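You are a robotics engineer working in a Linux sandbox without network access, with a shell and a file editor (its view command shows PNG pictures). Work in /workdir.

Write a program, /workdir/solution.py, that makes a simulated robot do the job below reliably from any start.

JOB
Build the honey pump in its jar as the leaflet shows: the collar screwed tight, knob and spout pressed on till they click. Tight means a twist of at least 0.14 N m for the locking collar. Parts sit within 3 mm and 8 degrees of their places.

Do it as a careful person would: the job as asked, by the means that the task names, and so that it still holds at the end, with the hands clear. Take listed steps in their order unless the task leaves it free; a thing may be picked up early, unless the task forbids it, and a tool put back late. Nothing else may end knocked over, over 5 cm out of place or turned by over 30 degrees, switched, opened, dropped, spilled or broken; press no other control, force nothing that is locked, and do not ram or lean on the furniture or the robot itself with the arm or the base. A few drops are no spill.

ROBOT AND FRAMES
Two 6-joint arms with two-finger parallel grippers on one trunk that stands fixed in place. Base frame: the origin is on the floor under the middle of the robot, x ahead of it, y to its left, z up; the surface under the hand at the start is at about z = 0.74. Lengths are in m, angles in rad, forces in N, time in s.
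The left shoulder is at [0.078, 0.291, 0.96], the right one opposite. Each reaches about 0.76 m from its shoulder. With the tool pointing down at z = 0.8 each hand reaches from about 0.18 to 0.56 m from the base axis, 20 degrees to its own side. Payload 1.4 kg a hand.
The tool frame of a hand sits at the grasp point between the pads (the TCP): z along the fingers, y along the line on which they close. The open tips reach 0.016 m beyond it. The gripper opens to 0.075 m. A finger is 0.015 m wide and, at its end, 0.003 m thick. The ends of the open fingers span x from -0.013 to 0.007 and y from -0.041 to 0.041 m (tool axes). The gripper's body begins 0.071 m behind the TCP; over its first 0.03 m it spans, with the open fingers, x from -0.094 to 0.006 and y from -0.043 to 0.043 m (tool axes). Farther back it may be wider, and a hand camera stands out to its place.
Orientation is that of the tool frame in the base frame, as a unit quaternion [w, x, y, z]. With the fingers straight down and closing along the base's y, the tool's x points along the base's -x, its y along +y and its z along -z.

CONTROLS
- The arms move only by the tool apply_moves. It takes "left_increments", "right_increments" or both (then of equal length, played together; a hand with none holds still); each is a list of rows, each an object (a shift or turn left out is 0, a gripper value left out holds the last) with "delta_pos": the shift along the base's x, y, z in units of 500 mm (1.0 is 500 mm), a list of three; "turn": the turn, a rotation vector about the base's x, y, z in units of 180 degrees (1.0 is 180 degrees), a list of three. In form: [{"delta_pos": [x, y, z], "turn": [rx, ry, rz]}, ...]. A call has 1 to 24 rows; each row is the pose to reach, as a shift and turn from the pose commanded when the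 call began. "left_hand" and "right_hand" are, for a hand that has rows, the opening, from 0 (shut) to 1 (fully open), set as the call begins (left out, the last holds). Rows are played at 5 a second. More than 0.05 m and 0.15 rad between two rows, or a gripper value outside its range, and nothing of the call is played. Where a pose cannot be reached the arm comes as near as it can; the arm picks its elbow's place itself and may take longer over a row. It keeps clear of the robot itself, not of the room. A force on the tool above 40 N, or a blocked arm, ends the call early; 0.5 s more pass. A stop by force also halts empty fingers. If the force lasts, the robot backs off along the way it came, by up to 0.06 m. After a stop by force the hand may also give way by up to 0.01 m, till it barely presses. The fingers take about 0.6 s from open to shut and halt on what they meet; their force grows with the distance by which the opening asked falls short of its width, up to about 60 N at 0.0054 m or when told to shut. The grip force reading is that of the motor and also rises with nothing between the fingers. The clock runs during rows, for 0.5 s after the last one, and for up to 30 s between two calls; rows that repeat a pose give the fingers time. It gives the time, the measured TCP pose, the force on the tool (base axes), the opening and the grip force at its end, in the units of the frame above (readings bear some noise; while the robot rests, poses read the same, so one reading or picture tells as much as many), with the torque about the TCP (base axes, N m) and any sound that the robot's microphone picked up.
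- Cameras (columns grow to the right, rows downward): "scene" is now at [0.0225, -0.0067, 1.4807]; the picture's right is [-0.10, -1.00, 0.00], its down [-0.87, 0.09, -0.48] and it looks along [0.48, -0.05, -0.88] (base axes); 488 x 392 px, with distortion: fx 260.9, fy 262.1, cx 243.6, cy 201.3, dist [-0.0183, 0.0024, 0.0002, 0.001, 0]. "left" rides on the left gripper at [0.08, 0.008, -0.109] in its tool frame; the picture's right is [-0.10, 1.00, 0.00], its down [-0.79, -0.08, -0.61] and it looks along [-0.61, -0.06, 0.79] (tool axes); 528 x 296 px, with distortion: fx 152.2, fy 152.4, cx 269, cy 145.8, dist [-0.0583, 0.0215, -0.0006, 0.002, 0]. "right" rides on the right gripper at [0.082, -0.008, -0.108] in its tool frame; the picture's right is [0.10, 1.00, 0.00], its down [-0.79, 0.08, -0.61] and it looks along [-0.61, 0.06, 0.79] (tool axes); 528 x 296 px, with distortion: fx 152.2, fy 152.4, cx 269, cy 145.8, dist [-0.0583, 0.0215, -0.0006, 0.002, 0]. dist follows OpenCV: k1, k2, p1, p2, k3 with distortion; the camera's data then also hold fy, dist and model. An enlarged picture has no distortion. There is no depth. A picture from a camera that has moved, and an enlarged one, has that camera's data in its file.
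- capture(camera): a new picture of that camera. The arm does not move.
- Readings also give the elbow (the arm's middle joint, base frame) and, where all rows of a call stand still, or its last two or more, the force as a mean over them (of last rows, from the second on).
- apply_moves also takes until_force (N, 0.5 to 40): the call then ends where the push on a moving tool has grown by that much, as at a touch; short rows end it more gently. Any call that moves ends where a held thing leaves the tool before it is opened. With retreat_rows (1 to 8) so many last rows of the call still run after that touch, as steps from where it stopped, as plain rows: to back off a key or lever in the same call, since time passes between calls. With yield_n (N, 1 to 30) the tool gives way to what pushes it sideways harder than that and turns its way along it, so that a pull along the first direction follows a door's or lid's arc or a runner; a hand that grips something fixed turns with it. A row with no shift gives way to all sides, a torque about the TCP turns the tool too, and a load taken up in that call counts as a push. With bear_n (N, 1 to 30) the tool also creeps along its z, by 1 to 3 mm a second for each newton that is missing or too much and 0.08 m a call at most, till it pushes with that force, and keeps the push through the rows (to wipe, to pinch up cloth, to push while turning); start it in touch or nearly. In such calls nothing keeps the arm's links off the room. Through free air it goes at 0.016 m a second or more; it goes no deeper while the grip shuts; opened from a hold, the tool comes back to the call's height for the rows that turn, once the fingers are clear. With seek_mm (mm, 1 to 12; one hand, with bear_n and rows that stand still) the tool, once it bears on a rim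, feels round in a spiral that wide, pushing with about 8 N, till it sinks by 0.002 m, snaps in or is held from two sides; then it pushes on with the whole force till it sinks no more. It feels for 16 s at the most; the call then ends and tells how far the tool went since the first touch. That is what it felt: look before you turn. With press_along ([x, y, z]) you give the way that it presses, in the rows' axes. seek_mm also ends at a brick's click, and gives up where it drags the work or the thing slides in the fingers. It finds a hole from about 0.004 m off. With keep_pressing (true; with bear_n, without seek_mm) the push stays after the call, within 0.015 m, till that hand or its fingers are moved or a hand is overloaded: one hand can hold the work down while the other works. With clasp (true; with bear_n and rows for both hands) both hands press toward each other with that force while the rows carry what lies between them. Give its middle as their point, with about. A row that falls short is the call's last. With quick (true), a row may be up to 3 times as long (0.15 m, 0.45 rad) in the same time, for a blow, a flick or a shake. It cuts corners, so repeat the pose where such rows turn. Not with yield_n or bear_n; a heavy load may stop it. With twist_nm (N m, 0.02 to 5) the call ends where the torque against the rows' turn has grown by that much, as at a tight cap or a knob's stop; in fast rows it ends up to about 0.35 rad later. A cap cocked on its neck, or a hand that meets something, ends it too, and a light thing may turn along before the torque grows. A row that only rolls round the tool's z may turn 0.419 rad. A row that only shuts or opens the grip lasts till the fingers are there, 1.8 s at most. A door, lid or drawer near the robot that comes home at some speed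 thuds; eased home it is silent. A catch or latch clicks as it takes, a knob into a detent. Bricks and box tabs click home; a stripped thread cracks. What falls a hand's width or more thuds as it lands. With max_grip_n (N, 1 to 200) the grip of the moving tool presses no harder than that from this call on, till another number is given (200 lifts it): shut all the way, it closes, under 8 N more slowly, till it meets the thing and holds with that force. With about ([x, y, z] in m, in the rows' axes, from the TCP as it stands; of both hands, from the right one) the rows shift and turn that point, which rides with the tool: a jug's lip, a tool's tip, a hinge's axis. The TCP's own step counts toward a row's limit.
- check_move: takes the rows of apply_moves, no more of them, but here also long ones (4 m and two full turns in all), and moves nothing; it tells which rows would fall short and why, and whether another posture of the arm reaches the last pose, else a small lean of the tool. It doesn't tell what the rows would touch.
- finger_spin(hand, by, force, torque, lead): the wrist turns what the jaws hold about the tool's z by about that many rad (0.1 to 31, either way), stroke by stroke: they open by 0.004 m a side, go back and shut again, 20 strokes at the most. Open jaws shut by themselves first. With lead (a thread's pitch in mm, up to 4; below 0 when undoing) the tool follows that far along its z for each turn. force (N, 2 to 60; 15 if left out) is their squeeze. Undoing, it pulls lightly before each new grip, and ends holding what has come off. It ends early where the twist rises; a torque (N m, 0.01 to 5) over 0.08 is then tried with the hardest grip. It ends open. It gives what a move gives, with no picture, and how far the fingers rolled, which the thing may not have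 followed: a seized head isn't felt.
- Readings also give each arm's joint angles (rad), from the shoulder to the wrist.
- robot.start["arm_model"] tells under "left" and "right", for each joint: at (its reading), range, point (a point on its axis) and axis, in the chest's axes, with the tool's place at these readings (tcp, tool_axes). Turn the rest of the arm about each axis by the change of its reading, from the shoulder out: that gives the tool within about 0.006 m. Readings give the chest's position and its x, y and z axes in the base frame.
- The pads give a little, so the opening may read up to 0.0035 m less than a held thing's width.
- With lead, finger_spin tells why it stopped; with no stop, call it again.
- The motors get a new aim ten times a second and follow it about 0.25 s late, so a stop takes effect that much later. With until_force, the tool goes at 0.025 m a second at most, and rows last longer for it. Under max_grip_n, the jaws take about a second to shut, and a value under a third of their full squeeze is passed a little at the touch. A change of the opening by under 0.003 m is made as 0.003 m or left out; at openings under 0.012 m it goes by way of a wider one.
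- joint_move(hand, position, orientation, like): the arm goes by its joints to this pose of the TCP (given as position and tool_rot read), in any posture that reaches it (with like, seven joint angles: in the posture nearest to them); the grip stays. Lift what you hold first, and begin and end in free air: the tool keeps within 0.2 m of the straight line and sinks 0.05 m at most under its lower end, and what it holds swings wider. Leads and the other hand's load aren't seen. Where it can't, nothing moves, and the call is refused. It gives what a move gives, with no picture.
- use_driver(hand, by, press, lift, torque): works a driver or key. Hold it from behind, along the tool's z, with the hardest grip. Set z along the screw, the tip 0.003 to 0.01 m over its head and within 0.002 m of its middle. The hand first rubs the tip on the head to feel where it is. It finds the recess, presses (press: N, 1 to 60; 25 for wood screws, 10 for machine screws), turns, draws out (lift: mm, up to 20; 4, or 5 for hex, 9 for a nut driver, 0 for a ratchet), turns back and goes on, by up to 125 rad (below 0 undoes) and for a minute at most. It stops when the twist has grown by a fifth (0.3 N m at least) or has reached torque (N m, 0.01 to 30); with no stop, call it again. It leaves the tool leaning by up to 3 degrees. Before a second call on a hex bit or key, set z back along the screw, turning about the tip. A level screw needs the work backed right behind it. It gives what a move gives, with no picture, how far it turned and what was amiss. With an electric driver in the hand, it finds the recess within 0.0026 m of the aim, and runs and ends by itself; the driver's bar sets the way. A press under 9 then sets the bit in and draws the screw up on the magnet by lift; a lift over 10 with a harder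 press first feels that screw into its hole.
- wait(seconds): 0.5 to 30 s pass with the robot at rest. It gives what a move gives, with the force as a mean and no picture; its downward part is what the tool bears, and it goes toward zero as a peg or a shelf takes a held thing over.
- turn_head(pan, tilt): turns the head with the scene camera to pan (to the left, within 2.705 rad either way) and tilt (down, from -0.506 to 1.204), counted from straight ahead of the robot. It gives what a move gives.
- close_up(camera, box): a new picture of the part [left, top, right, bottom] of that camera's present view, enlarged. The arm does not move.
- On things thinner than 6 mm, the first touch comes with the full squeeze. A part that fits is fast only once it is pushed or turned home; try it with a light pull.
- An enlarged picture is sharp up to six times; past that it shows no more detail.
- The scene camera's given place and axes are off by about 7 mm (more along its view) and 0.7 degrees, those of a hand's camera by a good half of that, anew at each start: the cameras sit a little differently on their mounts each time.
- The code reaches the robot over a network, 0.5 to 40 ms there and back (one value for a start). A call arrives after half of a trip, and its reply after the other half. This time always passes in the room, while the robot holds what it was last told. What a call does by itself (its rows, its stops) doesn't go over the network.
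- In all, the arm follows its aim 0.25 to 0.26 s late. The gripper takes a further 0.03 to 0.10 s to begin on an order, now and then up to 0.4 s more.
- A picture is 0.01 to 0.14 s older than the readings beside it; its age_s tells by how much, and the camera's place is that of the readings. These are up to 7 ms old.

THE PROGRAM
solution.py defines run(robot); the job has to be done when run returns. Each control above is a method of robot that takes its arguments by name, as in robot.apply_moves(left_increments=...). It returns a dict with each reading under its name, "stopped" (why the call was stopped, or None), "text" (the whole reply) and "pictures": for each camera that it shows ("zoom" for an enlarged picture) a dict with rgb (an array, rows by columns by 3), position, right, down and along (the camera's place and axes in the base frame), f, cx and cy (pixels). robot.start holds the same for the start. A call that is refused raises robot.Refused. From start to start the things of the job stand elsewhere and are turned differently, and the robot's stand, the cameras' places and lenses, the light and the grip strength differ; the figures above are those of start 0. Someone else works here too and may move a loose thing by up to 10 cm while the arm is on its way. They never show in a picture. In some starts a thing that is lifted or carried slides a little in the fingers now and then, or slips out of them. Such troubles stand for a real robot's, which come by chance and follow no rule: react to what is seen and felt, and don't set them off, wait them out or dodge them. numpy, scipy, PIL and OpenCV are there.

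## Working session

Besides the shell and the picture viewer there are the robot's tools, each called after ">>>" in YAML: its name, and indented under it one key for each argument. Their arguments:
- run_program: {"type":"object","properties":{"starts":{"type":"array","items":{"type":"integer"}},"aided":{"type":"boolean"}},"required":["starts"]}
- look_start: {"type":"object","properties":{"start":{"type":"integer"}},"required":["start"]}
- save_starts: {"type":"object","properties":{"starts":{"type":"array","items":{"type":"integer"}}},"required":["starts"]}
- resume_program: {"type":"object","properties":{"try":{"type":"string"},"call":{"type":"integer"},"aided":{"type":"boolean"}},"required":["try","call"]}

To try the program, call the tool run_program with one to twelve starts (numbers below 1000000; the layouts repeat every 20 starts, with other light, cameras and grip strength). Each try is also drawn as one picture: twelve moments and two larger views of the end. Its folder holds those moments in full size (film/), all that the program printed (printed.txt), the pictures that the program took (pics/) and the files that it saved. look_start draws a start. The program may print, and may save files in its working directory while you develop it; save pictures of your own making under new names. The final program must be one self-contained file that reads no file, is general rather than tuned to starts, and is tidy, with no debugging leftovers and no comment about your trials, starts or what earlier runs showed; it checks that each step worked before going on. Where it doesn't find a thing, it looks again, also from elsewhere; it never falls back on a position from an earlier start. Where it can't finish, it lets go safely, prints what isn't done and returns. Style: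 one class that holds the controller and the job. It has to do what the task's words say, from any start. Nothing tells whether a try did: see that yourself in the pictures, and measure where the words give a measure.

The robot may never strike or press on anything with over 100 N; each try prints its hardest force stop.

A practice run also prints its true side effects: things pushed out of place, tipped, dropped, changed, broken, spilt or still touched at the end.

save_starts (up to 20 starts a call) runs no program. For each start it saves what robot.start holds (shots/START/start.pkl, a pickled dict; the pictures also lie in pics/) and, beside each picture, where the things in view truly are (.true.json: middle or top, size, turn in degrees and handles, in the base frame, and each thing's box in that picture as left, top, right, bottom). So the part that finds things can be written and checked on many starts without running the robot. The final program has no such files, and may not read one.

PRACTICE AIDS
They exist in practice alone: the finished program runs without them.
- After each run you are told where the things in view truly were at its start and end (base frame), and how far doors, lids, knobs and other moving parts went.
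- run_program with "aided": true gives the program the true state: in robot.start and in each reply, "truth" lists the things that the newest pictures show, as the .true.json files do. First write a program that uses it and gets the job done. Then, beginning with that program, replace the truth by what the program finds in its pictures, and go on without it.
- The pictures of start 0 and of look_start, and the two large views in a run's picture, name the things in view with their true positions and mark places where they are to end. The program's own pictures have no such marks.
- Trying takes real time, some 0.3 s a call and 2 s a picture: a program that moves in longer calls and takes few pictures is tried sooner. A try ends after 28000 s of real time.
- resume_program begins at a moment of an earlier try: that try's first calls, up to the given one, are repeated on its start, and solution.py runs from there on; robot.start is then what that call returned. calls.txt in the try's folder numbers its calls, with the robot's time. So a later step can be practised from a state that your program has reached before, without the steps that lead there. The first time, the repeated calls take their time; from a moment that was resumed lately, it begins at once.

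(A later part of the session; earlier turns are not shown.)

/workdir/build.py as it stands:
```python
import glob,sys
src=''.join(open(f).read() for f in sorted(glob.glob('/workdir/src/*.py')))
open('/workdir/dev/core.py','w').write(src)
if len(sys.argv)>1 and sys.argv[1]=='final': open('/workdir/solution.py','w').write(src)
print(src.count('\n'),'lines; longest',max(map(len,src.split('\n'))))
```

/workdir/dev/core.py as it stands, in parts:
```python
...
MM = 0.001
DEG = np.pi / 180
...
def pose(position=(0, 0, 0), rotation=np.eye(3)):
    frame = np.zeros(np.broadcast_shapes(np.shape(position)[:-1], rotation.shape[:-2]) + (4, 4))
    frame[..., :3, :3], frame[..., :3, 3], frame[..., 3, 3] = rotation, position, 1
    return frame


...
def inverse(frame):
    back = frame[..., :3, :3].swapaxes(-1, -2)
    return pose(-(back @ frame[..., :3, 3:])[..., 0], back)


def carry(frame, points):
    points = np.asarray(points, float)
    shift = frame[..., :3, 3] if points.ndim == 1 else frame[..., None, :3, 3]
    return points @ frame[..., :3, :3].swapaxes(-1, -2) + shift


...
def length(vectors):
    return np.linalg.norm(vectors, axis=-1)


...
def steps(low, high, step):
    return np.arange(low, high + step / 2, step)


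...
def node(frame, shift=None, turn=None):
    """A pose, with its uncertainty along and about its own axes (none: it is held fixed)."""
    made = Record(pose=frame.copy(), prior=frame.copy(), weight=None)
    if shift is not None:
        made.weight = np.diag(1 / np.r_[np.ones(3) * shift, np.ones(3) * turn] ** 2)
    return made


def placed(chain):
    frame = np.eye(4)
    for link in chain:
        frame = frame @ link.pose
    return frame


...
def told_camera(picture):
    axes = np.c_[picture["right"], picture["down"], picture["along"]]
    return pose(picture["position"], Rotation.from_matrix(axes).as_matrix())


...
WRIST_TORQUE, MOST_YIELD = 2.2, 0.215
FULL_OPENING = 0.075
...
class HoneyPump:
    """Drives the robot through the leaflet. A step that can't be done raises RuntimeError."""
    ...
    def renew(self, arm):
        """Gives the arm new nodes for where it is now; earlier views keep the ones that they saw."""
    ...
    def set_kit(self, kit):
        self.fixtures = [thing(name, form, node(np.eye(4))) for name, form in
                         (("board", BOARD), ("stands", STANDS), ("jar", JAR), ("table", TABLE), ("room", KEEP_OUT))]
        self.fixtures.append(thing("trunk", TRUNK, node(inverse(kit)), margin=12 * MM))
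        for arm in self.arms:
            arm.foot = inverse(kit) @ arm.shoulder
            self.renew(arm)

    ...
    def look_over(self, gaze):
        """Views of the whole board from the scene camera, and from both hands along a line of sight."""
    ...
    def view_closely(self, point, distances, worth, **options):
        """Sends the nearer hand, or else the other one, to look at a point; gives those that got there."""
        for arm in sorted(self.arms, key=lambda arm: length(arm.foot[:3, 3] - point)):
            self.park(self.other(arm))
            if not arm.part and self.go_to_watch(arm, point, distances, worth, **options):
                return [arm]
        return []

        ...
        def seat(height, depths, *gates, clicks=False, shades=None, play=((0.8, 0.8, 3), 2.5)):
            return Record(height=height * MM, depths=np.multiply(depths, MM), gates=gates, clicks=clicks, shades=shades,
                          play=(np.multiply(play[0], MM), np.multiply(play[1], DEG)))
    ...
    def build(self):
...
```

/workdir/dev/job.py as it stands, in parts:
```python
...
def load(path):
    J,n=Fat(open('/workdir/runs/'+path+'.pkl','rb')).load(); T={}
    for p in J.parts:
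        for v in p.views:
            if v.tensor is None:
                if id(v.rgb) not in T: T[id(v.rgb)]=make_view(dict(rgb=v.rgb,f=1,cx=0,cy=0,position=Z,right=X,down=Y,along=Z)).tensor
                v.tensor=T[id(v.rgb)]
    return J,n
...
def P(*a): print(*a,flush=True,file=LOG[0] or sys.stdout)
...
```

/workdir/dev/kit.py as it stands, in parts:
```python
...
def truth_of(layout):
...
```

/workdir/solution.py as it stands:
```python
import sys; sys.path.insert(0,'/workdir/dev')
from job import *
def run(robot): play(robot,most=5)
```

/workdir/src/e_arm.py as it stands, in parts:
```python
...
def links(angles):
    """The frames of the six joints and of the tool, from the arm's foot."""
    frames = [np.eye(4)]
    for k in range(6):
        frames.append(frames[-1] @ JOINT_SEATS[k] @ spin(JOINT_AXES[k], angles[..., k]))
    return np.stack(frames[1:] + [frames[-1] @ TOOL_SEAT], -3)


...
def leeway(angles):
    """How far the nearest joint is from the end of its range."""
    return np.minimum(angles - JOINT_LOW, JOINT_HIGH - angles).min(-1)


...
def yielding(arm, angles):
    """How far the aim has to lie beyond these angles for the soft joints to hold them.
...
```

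```bash
cd /workdir; cat src/d_vision.py src/d_wfind.py
```

```text
# ---------------------------------------------------------------- seeing
# A node is a pose that a fit may change; a thing is a shape at the end of a chain of nodes.

def node(frame, shift=None, turn=None):
    """A pose, with its uncertainty along and about its own axes (none: it is held fixed)."""
    made = Record(pose=frame.copy(), prior=frame.copy(), weight=None)
    if shift is not None:
        made.weight = np.diag(1 / np.r_[np.ones(3) * shift, np.ones(3) * turn] ** 2)
    return made


def placed(chain):
    frame = np.eye(4)
    for link in chain:
        frame = frame @ link.pose
    return frame


def thing(name, form, *chain, margin=0.0):
    return Record(name=name, shape=form, chain=chain, margin=margin)


def told_camera(picture):
    axes = np.c_[picture["right"], picture["down"], picture["along"]]
    return pose(picture["position"], Rotation.from_matrix(axes).as_matrix())


def zoom_box(lens, point, radius):
    """The box of a camera's picture that holds a ball, which is given in the camera's frame."""
    size = np.array(lens["rgb"].shape[1::-1])
    depth = max(point[2], 0.05)
    slope = np.clip(point[:2] / depth, -1.8, 1.8)
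    bulge = np.polyval([lens["dist"][1], lens["dist"][0], 1], slope @ slope) if "dist" in lens else 1
    half = size * np.clip(lens["f"] * radius * length(point) / depth ** 2 / size[1], 1 / 12, 1 / 2)
    middle = np.clip(lens["f"] * bulge * slope + (lens["cx"], lens["cy"]), half, size - half)
    return np.r_[middle - half, middle + half].round().astype(int).tolist()


def make_view(picture):
    rgb = np.ascontiguousarray(picture["rgb"])
    focal = np.array([picture["f"], picture.get("fy", picture["f"])])
    centre = np.array([picture["cx"], picture["cy"]]) - 0.5
    if picture.get("dist") is not None:
        lens = np.array([[focal[0], 0, centre[0]], [0, focal[1], centre[1]], [0, 0, 1]])
        maps = cv2.initUndistortRectifyMap(lens, np.array(picture["dist"], float), None, lens,
                                           rgb.shape[1::-1], cv2.CV_32FC1)
        rgb = cv2.remap(rgb, *maps, cv2.INTER_CUBIC, borderMode=cv2.BORDER_REPLICATE)
    smooth = cv2.GaussianBlur(rgb.astype(np.float32), (0, 0), 0.6)
    across, down = (cv2.Scharr(smooth, -1, *way, scale=1 / 32) for way in ((1, 0), (0, 1)))
    tensor = np.dstack([(across * across).mean(2), (across * down).mean(2), (down * down).mean(2)])
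    tensor /= (cv2.GaussianBlur(smooth.mean(2), (0, 0), 1.5)[..., None] + 25) / 150
    grain = np.sqrt(np.percentile(tensor[..., 0] + tensor[..., 2], 30))
    told = told_camera(picture)
    return Record(rgb=rgb, focal=focal, centre=centre, size=np.array(rgb.shape[1::-1]), tensor=tensor,
                  faint=max(1.5, 2.5 * grain), told=told, chain=(node(told),), things=[])


def project(view, points):
    """Pixels of points that are given in the camera's own frame."""
    return points[..., :2] / np.maximum(points[..., 2:], 1e-4) * view.focal + view.centre


def span(planes, eye, rays, margin):
    """Where rays from the eye enter and leave a convex solid, in parts of their length."""
    rate = rays @ planes[:, :3].T
    cut = -(planes[:, :3] @ eye + planes[:, 3] + margin) / np.where(np.abs(rate) < 1e-12, 1e-12, rate)
    return np.where(rate < -1e-12, cut, -np.inf).max(1), np.where(rate < -1e-12, np.inf, cut).min(1)


def hidden(eye, points, things, margin=0.3 * MM, start=0.0):
    """Which points the things hide from the eye; the first stretch of each ray may be left out."""
    blocked = np.zeros(len(points), bool)
    for other in (other for other in things if other.shape.opaque):
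        back = inverse(placed(other.chain))
        origin = carry(back, eye)
        rays = carry(back, points) - origin
        lengths = (rays * rays).sum(1)
        for piece in other.shape.solids:
            way = piece.middle - origin
            near = np.flatnonzero(~blocked & (way @ way - (rays @ way) ** 2 / lengths < piece.reach ** 2))
            if len(near):
                enter, leave = span(piece.planes, origin, rays[near], margin)
                enter, leave = np.maximum(enter, start / np.sqrt(lengths[near])), np.minimum(leave, 1)
                hit = enter < leave
                for hole in piece.holes:
                    first, last = span(hole, origin, rays[near], -margin)
                    hit &= (first > enter) | (last < leave)
                blocked[near[hit]] = True
    return blocked


def contour(form, eye):
    """The points and tangents of a shape's outline, seen from a point in its own frame."""
    points, tangents, radii = form.edges[:, :3], form.edges[:, 3:6], form.edges[:, 6:]
    toward = eye - points
    toward -= tangents * (toward * tangents).sum(1, keepdims=True)
    lean = np.minimum(radii / length(toward)[:, None], 1)
    toward = unit(toward)
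    middle = points + radii * lean * toward
    aside = radii * np.sqrt(1 - lean ** 2) * np.cross(tangents, toward)
    round_ones = radii[:, 0] > 0
    return np.vstack([middle + aside, (middle - aside)[round_ones]]), np.vstack([tangents, tangents[round_ones]])


def outline(view, item, others):
    """The visible outline of a thing: points in the world, their pixels and normals."""
    camera, frame = placed(view.chain), placed(item.chain)
    points, tangents = contour(item.shape, carry(inverse(frame), camera[:3, 3]))
    points, tangents = carry(frame, points), tangents @ frame[:3, :3].T @ camera[:3, :3]
    local = carry(inverse(camera), points)
    pixels = project(view, local)
    along = tangents[:, :2] - local[:, :2] * tangents[:, 2:] / np.maximum(local[:, 2:], 1e-4)
    keep = np.flatnonzero((local[:, 2] > 0.02) & (pixels > 3).all(1) & (pixels < view.size - 4).all(1)
                          & (length(along) > 0.25))
    keep = keep[~hidden(camera[:3, 3], points[keep], others, start=50 * MM)]
    return points[keep], pixels[keep], unit(along[keep, ::-1] * (1, -1))


def edge_marks(view, pixels, normals, reach):
    """Along each normal: the places (pixels) and worths (0 to 1) of the picture's edges."""
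    steps = np.arange(-reach - 1, reach + 2, dtype=np.float32)
    grid = (pixels[:, None] + steps[:, None] * normals[:, None]).astype(np.float32)
    side = (normals[:, None, ::-1] * (1.3, -1.3)).astype(np.float32)
    tensor = sum(cv2.remap(view.tensor, grid + k * side, None, cv2.INTER_LINEAR) for k in (-1, 0, 1)) / 3
    nx, ny = normals[:, :1], normals[:, 1:]
    power = np.maximum(tensor[..., 0] * nx * nx + 2 * tensor[..., 1] * nx * ny + tensor[..., 2] * ny * ny, 0)
    aligned = power / (tensor[..., 0] + tensor[..., 2] + 1e-6)
    level = np.sqrt(power)
    before, here, after = level[:, :-2], level[:, 1:-1], level[:, 2:]
    worth = np.clip(1 - view.faint / (here + 1e-6), 0, 1) * np.clip(4 * aligned[:, 1:-1] - 2.6, 0, 1)
    worth *= (here >= before) & (here > after)
    places = steps[1:-1] + np.clip((before - after) / (2 * (before - 2 * here + after) - 1e-6), -0.5, 0.5)
    best = np.argsort(-worth / (1 + np.abs(places) / reach), axis=1)[:, :6]
    return np.take_along_axis(places, best, 1), np.take_along_axis(worth, best, 1)


def gather(views, free, slack, names):
    """For every outline point: how the free nodes move it, and the edges that lie near it."""
    rows = []
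    for view in views:
        camera = placed(view.chain)
        for item in view.things:
            moved = [(link, chain[:k + 1], sign) for chain, sign in ((item.chain, 1), (view.chain, -1))
                     for k, link in enumerate(chain) if id(link) in free
                     and not any(link is other for other in (view.chain if sign > 0 else item.chain))]
            if not moved or not len(item.shape.edges) or (names and item.name not in names):
                continue
            points, pixels, normals = outline(view, item, view.things)
            if len(points) < 4:
                continue
            local = carry(inverse(camera), points)
            scaled = normals * view.focal / local[:, 2:]
            pull = np.c_[scaled, -(scaled * local[:, :2]).sum(1) / local[:, 2]] @ camera[:3, :3].T
            slopes = np.zeros((len(points), 6 * len(free)))
            for link, chain, sign in moved:
                frame = placed(chain)
                way = sign * pull @ frame[:3, :3]
                column = 6 * free[id(link)]
                slopes[:, column:column + 6] = np.c_[way, np.cross(carry(inverse(frame), points), way)]
            spread = np.clip(slack * view.focal[0] / local[:, 2], 0.8, 14)
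            places, worths = edge_marks(view, pixels, normals, int(2 * spread.max()) + 3)
            rows.append((slopes, places, worths, spread, np.full(len(points), min(1, 60 / len(points)) ** 0.5)))
    return [np.concatenate(column) for column in zip(*rows)]


def fit(views, nodes, slacks=(2 * MM, 0.7 * MM, 0), names=None, hold=None):
    """Moves the nodes till the outlines lie on the pictures' edges; gives the information matrix."""
    free = {id(link): k for k, link in enumerate(nodes)}
    prior = np.zeros((6 * len(nodes),) * 2)
    for k, link in enumerate(nodes):
        prior[6 * k:6 * k + 6, 6 * k:6 * k + 6] = link.weight
    information = prior
    for slack in slacks:
        found = gather(views, free, slack, names)
        if not found:
            break
        slopes, places, worths, spread, share = found
        home = np.concatenate([twist(link.pose, link.prior) for link in nodes])
        step = np.zeros(len(home))
        for narrowing in (1, 1, 0.8, 0.8, 0.6, 0.6, 0.5, 0.5):
            width = np.maximum(spread * narrowing, 0.8)
            belief = worths * np.exp(-0.5 * ((places - (slopes @ step)[:, None]) / width[:, None]) ** 2)
            total = belief.sum(1)
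            weights = share * total / (total + 0.15) / (1.5 * width) ** 2
            information = prior + (slopes.T * weights) @ slopes
            aim = (belief * places).sum(1) / (total + 1e-9)
            step = np.linalg.solve(information, prior @ home + slopes.T @ (weights * aim))
        for k, link in enumerate(nodes):
            link.pose = twisted(link.pose, step[6 * k:6 * k + 6])
        if hold:
            hold()
    return information - prior


def agreement(views, name, tolerance=1.2):
    """The part of a thing's visible outline that lies on edges, and the number of its points."""
    hits = []
    for view in views:
        for item in view.things:
            if item.name == name:
                _, pixels, normals = outline(view, item, view.things)
                if len(pixels):
                    places, worths = edge_marks(view, pixels, normals, 3)
                    hits.append((np.minimum(2 * worths, 1) * np.exp(-0.5 * (places / tolerance) ** 2)).max(1))
    hits = np.concatenate(hits + [[]])
    return (hits.mean() if len(hits) else 0.0), len(hits)


def edge_distances(view, ignored=False):
    """For each of eight directions, every pixel's distance to the nearest edge that faces it."""
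    xx, xy, yy = np.moveaxis(view.tensor, 2, 0)
    level, facing = np.sqrt(xx + yy), 0.5 * np.arctan2(2 * xy, xx - yy)
    columns, rows = np.meshgrid(*[np.arange(n, dtype=np.float32) for n in view.size])
    ridge = (level > 1.8 * view.faint) > ignored
    for sign in (-1, 1):
        ridge &= level >= cv2.remap(level, columns + sign * np.cos(facing), rows + sign * np.sin(facing),
                                    cv2.INTER_LINEAR)
    return np.array([cv2.distanceTransform((~ridge | (np.cos(2 * facing - k * np.pi / 4) < 0.77)).astype(np.uint8),
                                           cv2.DIST_L2, 3) for k in range(8)])


def look_up(maps, pixels, normals):
    """The values of eight maps, one for each direction, at outline pixels (0 outside of the picture)."""
    bins = np.round(np.arctan2(normals[..., 1], normals[..., 0]) * (8 / np.pi)).astype(int) % 8
    size = maps.shape[:0:-1]
    spots = np.clip(pixels + 0.5, -1, size).astype(int)
    inside = (spots.min(-1) > 0) & (spots[..., 0] < size[0]) & (spots[..., 1] < size[1])
    return inside * maps[bins, inside * spots[..., 1], inside * spots[..., 0]]


def try_motions(view, motions, tolerance, names=None, most=120):
    """Scores motions of the named things, given in the world, by how their outlines meet edges."""
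    found = [outline(view, item, view.things) for item in view.things
             if len(item.shape.edges) and (not names or item.name in names)]
    found = [[column[thinned(len(column), most)] for column in columns] for columns in found]
    points, _, normals = map(np.concatenate, zip(*found))
    motions = inverse(placed(view.chain)) @ motions
    local = points @ motions[:, :3, :3].transpose(0, 2, 1) + motions[:, None, :3, 3]
    closeness = 1 / (1 + (edge_distances(view) / tolerance) ** 2)
    return look_up(closeness, project(view, local), normals).sum(1) / (len(points) + 1)


def clearance(frames, balls, things, enough=30 * MM):
    """For each frame: the least gap between the beads that it carries and the things."""
    points = carry(frames, balls[:, :3]).reshape(-1, 3)
    gaps = np.full(len(points), enough)
    for item in things:
        frame, radii = placed(item.chain), np.resize(balls[:, 3] + item.margin, len(points))
        extent, near = carry(frame, item.shape.corners), np.arange(len(points))
        for k in 2, 1, 0:
            beyond = np.abs(points[near, k] - (extent[:, k].min() + extent[:, k].max()) / 2) - np.ptp(extent[:, k]) / 2
            near = near[beyond < radii[near] + enough]
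        local = carry(inverse(frame), points[near])
        for piece in item.shape.solids:
            close = length(local - piece.middle) < piece.reach + radii[near] + enough
            spots, chosen = np.c_[local[close], np.ones(close.sum())], near[close]
            gap = (spots @ piece.planes.T).max(1)
            for hole in piece.holes:
                gap = np.maximum(gap, -(spots @ hole.T).max(1))
            gaps[chosen] = np.minimum(gaps[chosen], gap - radii[chosen])
    return gaps.reshape(frames.shape[:-2] + (len(balls),)).min(-1)


def colours(view, points):
    """The picture's colours at points in the world (black outside of it)."""
    pixels = project(view, carry(inverse(placed(view.chain)), points.reshape(-1, 3))).astype(np.float32)
    return cv2.remap(view.rgb, pixels.reshape(len(points), -1, 2), None, cv2.INTER_LINEAR).reshape(points.shape)


def board_guesses(view):
    """Poses of the kit, in the frame of the view, at which the board covers the most blue."""
    cell, height = 5 * MM, TABLE_HEIGHT + BOARD_THICK * MM
    xs, ys = steps(-0.1, 1.1, cell), steps(-0.8, 0.8, cell)
    red, green, blue = colours(view, grid(xs, ys, [height]).reshape(len(xs), len(ys), 3)).astype(np.float32).T
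    bluish = (((blue - red) > 0.12 * (red + green + blue + 30)) & (blue > green)).T.astype(np.float32) - 0.25
    offsets = grid(steps(-0.34, 0.34, cell), steps(-0.34, 0.34, cell), [0])
    found = []
    for yaw in steps(-45, 45, 3) * DEG:
        x, y, _ = (offsets @ rot(yaw * Z)).T / MM
        inside = (x > BOARD_X[0]) & (x < BOARD_X[1]) & (y > BOARD_Y[0]) & (y < BOARD_Y[1])
        cover = cv2.filter2D(bluish, -1, inside.reshape(137, 137).astype(np.float32) / inside.sum())
        row, column = np.unravel_index(cover.argmax(), cover.shape)
        found.append((cover.max(), pose((xs[row], ys[column], height), rot(yaw * Z))))
    return [frame for cover, frame in sorted(found, key=lambda item: -item[0])[:3] if cover > 0.1]


def lock_on(views, link, motions, slack):
    """Places a camera's node from afar: tries its motions, and refines the best few by the kit's edges."""
    start, best = link.pose, (-1.0, link.pose)
    scores = sum(try_motions(view, start @ inverse(start @ motions), 2.5, LANDMARKS) for view in views)
    for k in np.argsort(-scores)[:4]:
        link.pose = start @ motions[k]
        fit(views, [link], slack * np.array([1, 0.6, 0.35, 0.2, 0]), LANDMARKS)
        best = max(best, (kit_agreement(views), link.pose), key=lambda item: item[0])
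    link.pose = best[1]
    return best[0]


def kit_agreement(views):
    shares, counts = np.transpose([agreement(views, name) for name in LANDMARKS])
    return shares @ np.minimum(counts, 60) / max(np.minimum(counts, 60).sum(), 100)


# ---------------------------------------------------------------- finding loose parts

SEARCH_AREA = grid(steps(-230, 230, 5), steps(-340, 330, 5), [0]) * MM
SEARCH_AREA = SEARCH_AREA[clearance(pose(SEARCH_AREA), beads([Z], 8), [thing("room", KEEP_OUT)]) > 0]


def ground(points):
    """The height of the board or the table under points."""
    x, y = points[..., 0] / MM, points[..., 1] / MM
    return -BOARD_THICK * MM * ((np.abs(x - np.mean(BOARD_X)) > np.ptp(BOARD_X) / 2 - 2) | (np.abs(y) > BOARD_Y[1] - 2))


def on_pump(frame):
    """Whether a part in this pose is in the jar or over it."""
    return (np.abs(frame[:2, 3]) < (44 * MM, 70 * MM)).all()


def headroom(form, frames):
    """How far a shape in these poses is above the board, and how far above the table beside it."""
    points = np.vstack([form.edges[form.edges[:, 6] == 0, :3], form.corners])
    points = carry(frames.astype(np.float32), points[thinned(len(points), 173)]).astype(np.float32)
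    floor = ground(points)
    return np.array([np.where(side, points[..., 2] - floor, 1).min(-1) for side in (floor == 0, floor < 0)])


def leveller(part, frames):
    """The turns that bring a part from these poses to the nearest way in which it lies on a flat top."""
    up = frames[..., 2, :3]
    if part.round:
        nearest = part.ups[np.abs(np.arccos(up[..., 2:].clip(-1, 1)) - np.arccos(part.ups[:, 2])).argmin(-1)]
        nearest = nearest * Z + unit(up * (1, 1, 0)) * nearest[..., :1]
    else:
        nearest = part.ups[(up @ part.ups.T).argmax(-1)]
    return pose(part.shape.middle, swing(up, nearest)) @ pose(-part.shape.middle)


def steadiness(part, frames):
    """1 for poses in which a part lies flat or leans across the board's edge, 0 for those in which it can't rest."""
    room = np.abs(headroom(part.shape, frames))
    lean = length(rotvec(leveller(part, frames)[..., :3, :3]))
    return 1 / (1 + np.minimum(room.max(0) / (3 * MM), lean / (5 * DEG) + room.min(0) / (3 * MM)) ** 2)


def lay_flat(part, frames):
    frames = frames @ inverse(leveller(part, frames))
    frames[..., 2, 3] -= headroom(part.shape, frames).min(0)
    return frames


def sketches(form, count=40):
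    """A shape's visible outline, thinned out, from each of many sides."""
    if not hasattr(form, "sides"):
        height, turn = np.linspace(-0.995, 0.995, 200), 2.39996 * np.arange(200)
        form.sides = np.c_[np.sqrt(1 - height ** 2)[:, None] * np.c_[np.cos(turn), np.sin(turn)], height]
        form.sketches = []
        for eye in form.middle + 0.45 * form.sides:
            points, tangents = contour(form, eye)
            seen = np.flatnonzero(~hidden(eye, points, [thing("", form)]))
            form.sketches.append(np.c_[points, tangents][seen[np.linspace(0, len(seen) - 1, count).astype(int)]])
        form.sketches = np.array(form.sketches, np.float32)
    return form.sides, form.sketches


def tints(view):
    """Where the picture is red, where yellow and where neither of these nor green."""
    red, green, blue = np.moveaxis(cv2.GaussianBlur(view.rgb, (0, 0), 1).astype(np.float32) + 8, 2, 0)
    masks = {"red": (red > 1.9 * green) & (red > 1.9 * blue), "yellow": (green > 1.6 * blue) & (red > 0.9 * green)}
    masks["plain"] = ~(masks["red"] | masks["yellow"] | (green > 1.15 * np.maximum(red, blue)))
    masks["red"] |= (cv2.dilate(np.uint8(masks["red"]), np.ones((25, 25))) > 0) & (red + green + blue < 150)
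    return masks


def clues(view):
    """What a view shows beyond the things that are known: its other edges, and which pixels those things cover."""
    back = inverse(placed(view.chain))
    covered, explained = np.zeros((2, *view.size[::-1]), np.uint8)
    scale = view.focal[0] * MM / length(back[:3, 3])
    for item in view.things:
        _, pixels, normals = outline(view, item, view.things)
        for pixel, along in zip(pixels, normals[:, ::-1] * (3.5, -3.5) * scale):
            cv2.line(explained, *np.int32([pixel - along, pixel + along]).tolist(), 1, 3)
        for piece in item.shape.solids if item.name not in ("board", "table", "room") else ():
            corners = carry(back @ placed(item.chain), piece.corners)
            hull = cv2.convexHull(np.int32(project(view, corners[corners[:, 2] > 0.03]).clip(-3000, 3000)))
            if hull is not None and (piece.reach > 12 * MM or item.name != "stands"):
                for mask in [covered] if item.name == "jar" else [covered, explained]:
                    cv2.fillConvexPoly(mask, hull, 1)
    return Record(view=view, back=back, scale=scale, distances=edge_distances(view, explained > 0), tints=tints(view),
                  covered=cv2.erode(covered, np.ones((3, 3))) > 0)


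def evidence(clue, tint, tolerance):
    """Eight maps of how much an outline pixel speaks for a part of this tint."""
    blur = max(tolerance * clue.scale, 1.0)
    close = 1 / (1 + (clue.distances / np.float32(blur)) ** 2)
    tinted = cv2.dilate(np.uint8(clue.tints[tint]), np.ones((2 * int(blur) + 3,) * 2)) > 0
    worth = np.where(tinted, close - 0.5 * close.mean(0) + (-0.2 if tint == "plain" else 0.1), -0.25)
    return worth * ~clue.covered


def weigh(form, frames, clue, maps):
    """How much a view speaks for each of these poses of a shape."""
    frames = (clue.back @ frames).astype(np.float32)
    middles = carry(frames, form.middle)
    off = np.abs(project(clue.view, middles) - clue.view.size / 2) - clue.view.size / 2
    seen = np.flatnonzero(off.max(1) < form.reach / MM * clue.scale / 2)
    sides, library = sketches(form)
    sketch = library[(-(middles[seen, None] @ frames[seen, :3, :3])[:, 0] @ sides.T).argmax(1)]
    turned = frames[seen, :3, :3].swapaxes(1, 2)
    local, tangents = sketch[..., :3] @ turned + frames[seen, None, :3, 3], sketch[..., 3:] @ turned
    along = tangents[..., :2] - local[..., :2] * (tangents[..., 2:] / local[..., 2:])
    scores = np.zeros(len(frames))
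    scores[seen] = look_up(maps, project(clue.view, local), along[..., ::-1] * np.float32((1, -1))).mean(1)
    return scores


def busy_places(found, tint, area):
    """The places on the board and around it at which nearly all views show something of this tint."""
    places = area + np.outer(ground(area) + 10 * MM, Z)
    votes = np.zeros((2, len(places)))
    for clue in found:
        size = 2 * int(12 * clue.scale) + 1
        marks = (clue.distances.min(0) < 1) & (cv2.dilate(np.uint8(clue.tints[tint]), np.ones((3, 3))) > 0)
        busy = cv2.blur(np.float32(marks), (size, size)) * size > 0.8
        states = np.broadcast_to(np.where(clue.covered, 0, 2 - busy), (8,) + busy.shape)
        state = look_up(states, project(clue.view, carry(clue.back, places)), places)
        votes += state == 1, state == 2
    return places[votes[0] > 3 * votes[1]]


def likely_poses(part, found, chance, area=SEARCH_AREA):
    """A few poses of a part that the views speak for, bred from random ones on the ground."""
    places, form, count = busy_places(found, part.tint, area), part.shape, part.tries
    if not len(places):
        return []
    places = chance.choice(places, count) + chance.normal(0, 3 * MM, (count, 3))
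    at_edge = np.ptp(ground(places[:, None] + hoop(form.reach, 0, count=8)), axis=1) > 0
    leans = chance.normal(0, 0.35, (count, 3)) * np.outer(chance.random(count) < 0.05 + 0.5 * at_edge, (1, 1, 0))
    frames = (pose(places, rot(leans)) @ spin(Z, chance.uniform(0, 2 * np.pi, count))
              @ pose(rotation=swing(chance.choice(part.ups, count), Z))
              @ chance.choice(part.symmetries, count) @ pose(-form.middle))
    frames[:, 2, 3] -= headroom(form, frames).min(0)
    for tolerance in 3 + form.reach / 0.025, 4, 3.2, 2.5, 2, 1.5, 1.2:
        scores = sum(weigh(form, frames, clue, evidence(clue, part.tint, tolerance)) for clue in found)
        order = np.argsort(-scores)[:2000]
        frames = frames[order]
        frames = frames[np.argsort(-scores[order] * (tolerance + steadiness(part, frames)))]
        kinds = np.c_[carry(frames, form.middle)[:, :2] / 0.01, frames[:, :3, 2] / 0.4, frames[:, :3, 1] / 0.4]
        kinds = kinds[:, :5 if part.round else 8].round()
        best = frames[np.sort(np.unique(kinds, axis=0, return_index=True)[1])[:int(12 * tolerance ** 2)]]
        spread = 0.5 * tolerance * MM * np.array([1, 1, 1] + [2 / form.reach] * 2 + [(2 + 9 * part.round) / form.reach])
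        changes = chance.normal(0, spread * chance.uniform(0.3, 1.5, (4000, 1)))
        frames = twisted(np.resize(best, (4000, 4, 4)) @ pose(form.middle), changes) @ pose(-form.middle)
        frames[:2000] = lay_flat(part, frames[:2000])
        frames[2000:3600, 2, 3] -= headroom(form, frames[2000:3600]).min(0)
        frames[-len(best):] = best
    return best[:4]


def fit_part(part, link, views, slacks=(1.5 * MM, 0.8 * MM, 0)):
    """Fits a loose part to the views; one that lies nearly flat is taken to lie flat."""
    def hold():
        if "ball" in part.name:
            link.pose = pose(link.pose[:3, 3])
        flat = lay_flat(part, link.pose)
        if length(twist(flat, link.pose) / np.repeat([4 * MM, 0.2 * MM / part.shape.reach + 6 * DEG], 3)) < 1:
            link.pose = flat
    return fit(views, [link], slacks, [part.name], hold)


def showing(views, part, *chain):
    """The same views, with a part taken to be at the end of this chain, or with none, left out."""
    added = [thing(part.name, part.shape, *chain)] if chain else []
    return [Record(**{**vars(view), "things": [item for item in view.things if item.name != part.name] + added})
            for view in views]


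def knob_likeness(view, frame):
    """How well red fills the knob's outline and ends there; seen from below, it has to show its dark hole."""
    camera, corners = placed(view.chain), carry(frame, SHAPES["knob"].corners)
    middle = carry(frame, SHAPES["knob"].middle)
    rim = corners[cv2.convexHull(np.float32(project(view, carry(inverse(camera), corners))), returnPoints=False)[:, 0]]
    rim = rim[~hidden(camera[:3, 3], rim, view.things, start=50 * MM)]
    if not len(rim):
        return 0.0
    red, green, _ = np.moveaxis(colours(view, middle + np.multiply.outer((0.88, 1.12), rim - middle)), 2, 0)
    inside, outside = red > 1.5 * green
    hole, face = colours(view, carry(frame, np.array([hoop(2.5, 0), hoop(12, 0)]) * MM))[..., 0].mean(1)
    holeless = unit(camera[:3, 3] - middle) @ frame[:3, 2] < -0.3 and hole > 0.75 * face
    return (inside & ~outside).mean() * (0.2 if holeless else 1)


def support(part, frame, clue):
    """How much a view speaks for a pose of a part."""
    score = weigh(part.shape, frame[None], clue, evidence(clue, part.tint, 1.2))[0]
    return score * knob_likeness(clue.view, frame) ** 2 if part.name == "knob" and score > 0 else score


def best_fit(part, frames, found):
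    """The best fitting node for a part from these poses on, and how much views from several places speak for it."""
    best = 0.0, None
    if part.name == "knob" and len(frames):
        frames = [*frames, lay_flat(part, pose(carry(frames[0], part.shape.middle)))]
    for frame in frames:
        link = node(frame, 3 * MM, 5 * DEG)
        fit_part(part, link, showing([clue.view for clue in found], part, link))
        places = {}
        for clue in found:
            places.setdefault(id(clue.view.chain[0]), []).append(support(part, link.pose, clue))
        scores = np.sort([max(each, key=abs) for each in places.values()])
        score = (scores.sum() - 0.5 * scores[-1]) * (0.6 + 0.4 * steadiness(part, link.pose))
        best = max(best, (score, link), key=lambda item: item[0])
    return best
```

```bash
cd /workdir; cat > dev/dummy.py <<'E'
"""kinematic dummy: planning and routing without a simulator"""
import sys; sys.path.insert(0,'/workdir/dev')
from job import *
import job
class Fake:
    Refused=KeyError; n=0; now=0
class Dummy(Job):
    def __init__(s,layout):
        f=Fake(); f.start=pickle.load(open(f'/workdir/shots/{layout}/start.pkl','rb')); s.layout=layout
        super().__init__(f); s.most_troubles=6; s.verbose=0; s.rows=0; s.target=None
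        s.real=pickle.load(open(f'/workdir/dev/poses{layout}.pkl','rb')); s.strokes=0
    def find_kit(s):
        T=truth_of(s.layout); o=np.array(T['jar']['centre'])*(1,1,0)+(0,0,.754); s.set_kit(pose(o))
        for a in s.arms:
            a.mount.pose=a.mount.prior; s.jump(a,a.rest)
        s.scene.chain=(node(inverse(pose(o))@told_camera(s.scene.lens)),)
    def jump(s,arm,q): arm.aim=arm.wanted=arm.angles=q; s.renew(arm)
    def trim(s,*a): pass
    def send(s,arm,aims,**o):
        s.rows+=len(aims); s.robot.n+=1+len(aims)//24; s.robot.now+=len(aims)*.2+.5
        if len(aims): arm.aim=aims[-1]
        arm.angles=arm.wanted
        if arm.name+'_hand' in o: arm.width=max(o[arm.name+'_hand']*FULL_OPENING,s.target or 0)
        s.renew(arm); return True
    def grasp(s,arm,width,force): s.target=width; HoneyPump.grasp(s,arm,width,force); s.target=None
    def survey(s,gaze,views):
        s.look_over(gaze)
        for p in s.parts:
            if not p.done and not p.chain: p.chain=(node(s.real[p.name]),)
        return []
    def scene_views(s): return []
    def look(s,*a): return [None,None]
    def confirm(s,arm,part,afresh=False): return True
    def measure(s,*a,**k): return []
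    def watch(s,part,frame,hands): part.chain=(node(frame),); P('   watch',part.name,[h.name for h in hands]); return True
    def peer(s,part):
        gate=part.seat.gates[0]; mouth=carry(placed(gate.host.chain),gate.point)
        h=s.view_closely(mouth,(0.17,0.2,0.24),lambda sights:-40*sights[:,2,2],squints=steps(-40,40,20)*DEG)
        P('   peer',[(a.name,(placed(a.chain)[:3,3]-mouth).round(3)) for a in h]); return bool(h)
    def press(s,arm):
        q=arm.wanted; f=links(q); arm.push=33
        while np.abs(yielding(arm,q)).max()>MOST_YIELD: arm.push-=1
        P('   press lever %.0f most push %.0f'%(length((f[6]-f[3])[:2,3])/MM,arm.push),q.round(2)); arm.push=0; s.clicked=True
    def glide(s,*a,**k): return HoneyPump.glide(s,*a,**k)
    def turn_collar(s,arm,stroke):
        HoneyPump.turn_collar(s,arm,stroke); s.strokes+=len(stroke)*5
        if s.strokes>1080: P('   strokes of',len(stroke),arm.name); return False
        return True
    def twist_test(s,*a): return 1
    def find_route(s,arm,goal,strays=0):
        t=time.process_time(); r=super().find_route(arm,goal,strays); t=time.process_time()-t
        if strays or t>2: P('   route',strays,r is not None,'%.1fs'%t)
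        return r
    def drive(s,arm,route,*a,**k):
        lw=leeway(np.array(route)).min()
        if lw<0: P('   LEEWAY %.2f'%lw,[f.name for f in traceback.extract_stack()[-6:-1]])
        return super().drive(arm,route,*a,**k)
job.save_state=lambda *a: None
if __name__=='__main__':
    for L in map(int,sys.argv[1:]):
        LOG[0]=open(f'/tmp/dummy{L}.txt','w'); t=time.time(); J=Dummy(L)
        try: J.build()
        except Exception: P(traceback.format_exc())
        print(L,'real %.0f sim %.0f'%(time.time()-t,J.robot.now),flush=True)
E
python3 build.py; export OMP_NUM_THREADS=1 OPENBLAS_NUM_THREADS=1; (timeout 500 python3 dev/dummy.py 1 & timeout 500 python3 dev/dummy.py 9; wait); cat /tmp/dummy1.txt | cut -c1-170
```

```text
1928 lines; longest 126
9 real 4 sim 59
1 real 10 sim 79
[0] DONE find_kit t=0
[8] DONE find_parts t=21
[9] plan body left [6.61 0.42] w 31.6 tilt 61 head -19 at [105.3 168.5   0. ] [ -0.    0.  161.4] 3s
[21] set_down True [-115.  -30.   -1.] [  0.  -0. 100.] (np.float64(inf),)
[23] plan body right [1.63 0.57] w 31.6 tilt 60 head 70 at [-115.  -30.   -1.] [  0.  -0. 100.] 0s
[30] put body right tilt 60 head -30 16.0 cost 1.0
[37]   in, offset [ -0.  -0. -16.] helpers 0
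   watch body ['right']
[39] DONE install_body t=79
[39] TROUBLE install_first_ball AttributeError("'Dummy' object has no attribute 'references'") 
Traceback (most recent call last):
  File "/workdir/dev/job.py", line 51, in logged
    try: step(*a)
         ~~~~^^^^
  File "/workdir/dev/job.py", line 99, in install
    if part.seat.shades and not part.offered and s.references: s.peer(part)
                                                 ^^^^^^^^^^^^
AttributeError: 'Dummy' object has no attribute 'references'

Traceback (most recent call last):
  File "/workdir/dev/dummy.py", line 62, in <module>
    try: J.build()
         ~~~~~~~^^
  File "/workdir/dev/core.py", line 1921, in build
    while tasks and self.persist(*tasks[0][1:]):
                    ~~~~~~~~~~~~^^^^^^^^^^^^^^^
  File "/workdir/dev/job.py", line 59, in persist
    ok=super().persist(logged,*a)
  File "/workdir/dev/core.py", line 1908, in persist
    step(*arguments)
    ~~~~^^^^^^^^^^^^
  File "/workdir/dev/job.py", line 51, in logged
    try: step(*a)
         ~~~~^^^^
  File "/workdir/dev/job.py", line 99, in install
    if part.seat.shades and not part.offered and s.references: s.peer(part)
                                                 ^^^^^^^^^^^^
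AttributeError: 'Dummy' object has no attribute 'references'
```

```bash
cd /workdir; sed -i 's/s.most_troubles=6; s.verbose=0;/s.most_troubles=6; s.references=False; s.verbose=0;/' dev/dummy.py; export OMP_NUM_THREADS=1 OPENBLAS_NUM_THREADS=1; (timeout 550 python3 dev/dummy.py 0 1 2 3 4 5 6 7 8 9 & timeout 550 python3 dev/dummy.py 10 11 12 13 14 15 16 17 18 19; wait); cat /tmp/dummy1.txt | cut -c1-170
```

```text
Trouble: no hand can get at the lid.
Trouble: no hand can get at the lid.
Trouble: no hand can get at the lid.
Trouble: no hand can get at the lid.
Trouble: no hand can get at the lid.
Trouble: no hand can get at the lid.
Trouble: 'too many troubles'.
Trouble: 'too many troubles'.
Not done: fit the lid, fit the collar, tighten the collar, fit the ring, fit the knob, fit the spout
10 real 37 sim 283
The pump is built.
0 real 42 sim 530
Trouble: no hand can get at the ring.
Trouble: no hand can get at the ring.
Trouble: no hand can get at the ring.
Trouble: no hand can get at the ring.
Trouble: no hand can get at the ring.
Trouble: no hand can get at the ring.
Trouble: 'too many troubles'.
Trouble: 'too many troubles'.
Not done: fit the ring, fit the knob, fit the spout
11 real 33 sim 453
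The pump is built.
12 real 55 sim 613
Trouble: the right arm did not get through.
Trouble: the right arm did not get through.
Trouble: the right arm did not get through.
The pump is built.
1 real 110 sim 778
Trouble: no hand can get at the body.
Trouble: no hand can get at the body.
Trouble: no hand can get at the body.
Trouble: no hand can get at the body.
Trouble: no hand can get at the body.
Trouble: no hand can get at the body.
Trouble: 'too many troubles'.
Trouble: 'too many troubles'.
Not done: fit the body, fit the first ball, fit the second ball, fit the spring, fit the plunger, fit the lid, fit the collar, tighten the collar, fit the ring, fit the knob, fit the spout
13 real 35 sim 87
Trouble: no hand can get at the collar.
Trouble: no hand can get at the collar.
Trouble: no hand can get at the collar.
Trouble: no hand can get at the collar.
Trouble: no hand can get at the collar.
Trouble: no hand can get at the collar.
Trouble: 'too many troubles'.
Trouble: 'too many troubles'.
Not done: fit the collar, tighten the collar, fit the ring, fit the knob, fit the spout
2 real 27 sim 319
Trouble: no hand can get at the knob.
Trouble: no hand can get at the knob.
Trouble: no hand can get at the knob.
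Trouble: no hand can get at the knob.
Trouble: no hand can get at the knob.
Trouble: no hand can get at the knob.
Trouble: 'too many troubles'.
Trouble: 'too many troubles'.
Not done: fit the knob, fit the spout
14 real 32 sim 542
The pump is built.
15 real 34 sim 562
Trouble: no hand can get at the collar.
Trouble: no hand can get at the collar.
Trouble: no hand can get at the collar.
Trouble: no hand can get at the collar.
Trouble: no hand can get at the collar.
Trouble: no hand can get at the collar.
Trouble: 'too many troubles'.
Trouble: 'too many troubles'.
Not done: fit the collar, tighten the collar, fit the ring, fit the knob, fit the spout
3 real 76 sim 278
Trouble: no hand can get at the body.
Trouble: no hand can get at the body.
Trouble: no hand can get at the body.
Trouble: no hand can get at the body.
Trouble: no hand can get at the body.
Trouble: no hand can get at the body.
Trouble: 'too many troubles'.
Trouble: 'too many troubles'.
Not done: fit the body, fit the first ball, fit the second ball, fit the spring, fit the plunger, fit the lid, fit the collar, tighten the collar, fit the ring, fit the knob, fit the spout
4 real 24 sim 87
Trouble: no hand can get at the spring.
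Trouble: no hand can get at the spring.
Trouble: no hand can get at the spring.
Trouble: no hand can get at the spring.
Trouble: no hand can get at the spring.
Trouble: no hand can get at the spring.
Trouble: 'too many troubles'.
Trouble: 'too many troubles'.
Not done: fit the spring, fit the plunger, fit the lid, fit the collar, tighten the collar, fit the ring, fit the knob, fit the spout
16 real 57 sim 214
Trouble: no hand can get at the lid.
Trouble: no hand can get at the lid.
Trouble: no hand can get at the lid.
Trouble: no hand can get at the lid.
Trouble: no hand can get at the lid.
Trouble: no hand can get at the lid.
Trouble: 'too many troubles'.
Trouble: 'too many troubles'.
Not done: fit the lid, fit the collar, tighten the collar, fit the ring, fit the knob, fit the spout
17 real 15 sim 276
Trouble: no hand can get at the second ball.
Trouble: no hand can get at the second ball.
Trouble: no hand can get at the second ball.
Trouble: no hand can get at the second ball.
Trouble: no hand can get at the second ball.
Trouble: no hand can get at the second ball.
Trouble: 'too many troubles'.
Trouble: 'too many troubles'.
Not done: fit the second ball, fit the spring, fit the plunger, fit the lid, fit the collar, tighten the collar, fit the ring, fit the knob, fit the spout
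18 real 10 sim 149
Trouble: no hand can get at the spring.
Trouble: no hand can get at the spring.
Trouble: no hand can get at the spring.
Trouble: no hand can get at the spring.
Trouble: no hand can get at the spring.
Trouble: no hand can get at the spring.
Trouble: 'too many troubles'.
Trouble: 'too many troubles'.
Not done: fit the spring, fit the plunger, fit the lid, fit the collar, tighten the collar, fit the ring, fit the knob, fit the spout
5 real 32 sim 127
The pump is built.
19 real 20 sim 520
The pump is built.
6 real 46 sim 588
Trouble: no hand can get at the knob.
Trouble: no hand can get at the knob.
Trouble: no hand can get at the knob.
Trouble: no hand can get at the knob.
Trouble: no hand can get at the knob.
Trouble: no hand can get at the knob.
Trouble: 'too many troubles'.
Trouble: 'too many troubles'.
Not done: fit the knob, fit the spout
7 real 41 sim 522
Trouble: no hand can get at the collar.
Trouble: no hand can get at the collar.
Trouble: no hand can get at the collar.
Trouble: no hand can get at the collar.
Trouble: no hand can get at the collar.
Trouble: no hand can get at the collar.
Trouble: 'too many troubles'.
Trouble: 'too many troubles'.
Not done: fit the collar, tighten the collar, fit the ring, fit the knob, fit the spout
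8 real 75 sim 285
Trouble: no hand can get at the knob.
Trouble: no hand can get at the knob.
Trouble: no hand can get at the knob.
Trouble: no hand can get at the knob.
Trouble: no hand can get at the knob.
Trouble: no hand can get at the knob.
Trouble: 'too many troubles'.
Trouble: 'too many troubles'.
Not done: fit the knob, fit the spout
9 real 32 sim 530
[0] DONE find_kit t=0
[8] DONE find_parts t=21
[9] plan body left [6.61 0.42] w 31.6 tilt 61 head -19 at [105.3 168.5   0. ] [ -0.    0.  161.4] 3s
[21] set_down True [-115.  -30.   -1.] [  0.  -0. 100.] (np.float64(inf),)
[23] plan body right [1.63 0.57] w 31.6 tilt 60 head 70 at [-115.  -30.   -1.] [  0.  -0. 100.] 0s
[30] put body right tilt 60 head -30 16.0 cost 1.0
[37]   in, offset [ -0.  -0. -16.] helpers 0
   watch body ['right']
[39] DONE install_body t=79
[42] plan first ball right [1.89 0.71] w 16.0 tilt 45 head 45 at [-125.5  205.2   13.8] [0. 0. 1.] 0s
[51] put first ball right tilt 45 head 30 -4.0 cost 0.6
[55]   in, offset [-0.  0.  4.] helpers 1
   peer [('right', array([0.   , 0.001, 0.17 ]))]
[59] DONE install_first_ball t=122
[62] plan second ball right [1.8  0.62] w 16.0 tilt 38 head 45 at [-125.2  114.7   13.6] [0. 0. 1.] 0s
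[70] put second ball right tilt 38 head 30 -4.0 cost 0.6
[74]   in, offset [-0.  0.  4.] helpers 1
   peer [('right', array([0.001, 0.   , 0.17 ]))]
[78] DONE install_second_ball t=167
[80] plan spring right [1.52 0.47] w 22.0 tilt 45 head 49 at [-88.1 138.1  55. ] [ 0. -0. -1.] 1s
[88] put spring right tilt 45 head 30 22.0 cost 1.0
[94]   in, offset [ -0.   0. -22.] helpers 1
   peer [('right', array([0.   , 0.001, 0.17 ]))]
[99] DONE install_spring t=214
[102] plan plunger left [1.06 0.47] w 9.7 tilt 52 head -7 at [-69.3 282.7 -14. ] [ 0. -0.  1.] 0s
[109] put plunger left tilt 53 head -45 35.0 cost 0.5
[114]   in, offset [ -0.  -0. -35.] helpers 1
   watch plunger ['left', 'right']
[116] DONE install_plunger t=247
[118] plan lid right [20.21  0.51] w 48.8 tilt 24 head 3 at [ -18.  -227.2    0. ] [  -0.    -0.  -177.2] 1s
[130] set_down True [ -10. -165.   -1.] [  -0.   -0. -120.] (np.float64(inf),)
[131] plan lid right [14.68  0.64] w 9.5 tilt 38 head -30 at [ -10. -165.   -1.] [  -0.   -0. -120.] 1s
   route 150 False 10.1s
[138] TROUBLE install_lid RuntimeError('the right arm did not get through') travel < set_down < bring < install
[144] set_down True [ -10. -165.   -1.] [  -0.   -0. -120.] ()
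[146] plan lid right [14.68  0.64] w 9.5 tilt 38 head -30 at [ -10. -165.   -1.] [  -0.   -0. -120.] 1s
   route 150 False 10.5s
[153] TROUBLE install_lid RuntimeError('the right arm did not get through') travel < set_down < bring < install
[159] set_down True [ -10. -165.   -1.] [  -0.   -0. -120.] ()
[161] plan lid right [14.68  0.64] w 9.5 tilt 38 head -30 at [ -10. -165.   -1.] [  -0.   -0. -120.] 1s
   route 0 False 2.0s
   route 150 False 10.4s
[168] TROUBLE install_lid RuntimeError('the right arm did not get through') travel < set_down < bring < install
[174] set_down True [ -10. -165.   -1.] [  -0.   -0. -120.] ()
[176] plan lid right [14.68  0.64] w 9.5 tilt 38 head -30 at [ -10. -165.   -1.] [  -0.   -0. -120.] 1s
   route 150 True 6.0s
[189] set_down True [-115.  -15.   -1.] [  0.  -0. -40.] (np.float64(inf),)
[190] plan lid left [9.41 0.99] w 48.8 tilt 45 head -40 at [-115.  -15.   -1.] [  0.  -0. -40.] 1s
   route 150 True 5.3s
[205] set_down True [ 80. 240.  -1.] [ 0. -0. 20.] (np.float64(inf),)
[206] plan lid left [3.   1.52] w 9.5 tilt 82 head -70 at [ 80. 240.  -1.] [ 0. -0. 20.] 0s
[213] put lid left tilt 82 head -90 26.0 cost 1.4
[220]   in, offset [ -0.  -0. -26.] helpers 1
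   watch lid ['left', 'right']
[222] DONE install_lid t=422
[224] plan collar right [1.92 1.2 ] w 42.3 tilt 37 head -78 at [-115.9 -247.3    0. ] [ 0. -0.  1.] 0s
[231] put collar right tilt 37 head 30 14.0 cost 0.6
[240]   in, offset [ -0.   0. -14.] helpers 1
   watch collar ['right', 'left']
[242] DONE install_collar t=457
   strokes of 25 right
   watch collar ['right']
[314] DONE tighten_collar t=602
[315] plan ring right [12.45  1.29] w 23.6 tilt 15 head -12 at [-185.  -220.8   -3. ] [ 0. -0. -1.] 1s
[327] set_down True [-145.  165.   10.] [ 0.  0. -1.] (np.float64(inf),)
[329] plan ring right [7.8  5.27] w 23.6 tilt 45 head -30 at [-145.  165.   10.] [ 0.  0. -1.] 1s
[338] put ring right tilt 45 head 90 25.0 cost 1.7
[345]   in, offset [ -0.   0. -25.] helpers 1
   watch ring ['right', 'left']
[347] DONE install_ring t=674
[349] plan knob right [3.35 1.05] w 38.0 tilt 24 head 63 at [-174.9   44.6   -0.6] [-0.5   0.04  0.87] 0s
[357] put knob right tilt 30 head 30 11.0 cost 1.8
[363]   in, offset [ -0.   0. -11.] helpers 1
   press lever 85 most push 32 [ 0.43  0.84  0.88  0.89  0.05 -0.08]
   watch knob ['right', 'left']
[365] DONE install_knob t=712
[367] plan spout right [11.92  0.67] w 25.0 tilt 8 head -161 at [-174.8 -164.8   15.6] [-89.8  64.  -49. ] 10s
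[379] set_down True [-180.1  -77.2   14.6] [   0.  -142.9  109.4] (np.float64(inf),)
[380] plan spout right [5.52 1.01] w 25.0 tilt 45 head 90 at [-180.1  -77.2   14.6] [   0.  -142.9  109.4] 0s
[388] put spout right tilt 60 head 90 17.0 cost 4.0
[394]   in, offset [ -0.  -0. -17.] helpers 1
   press lever 166 most push 17 [0.03 1.14 0.96 0.98 1.05 1.63]
   watch spout ['right', 'left']
[396] DONE install_spout t=770
```

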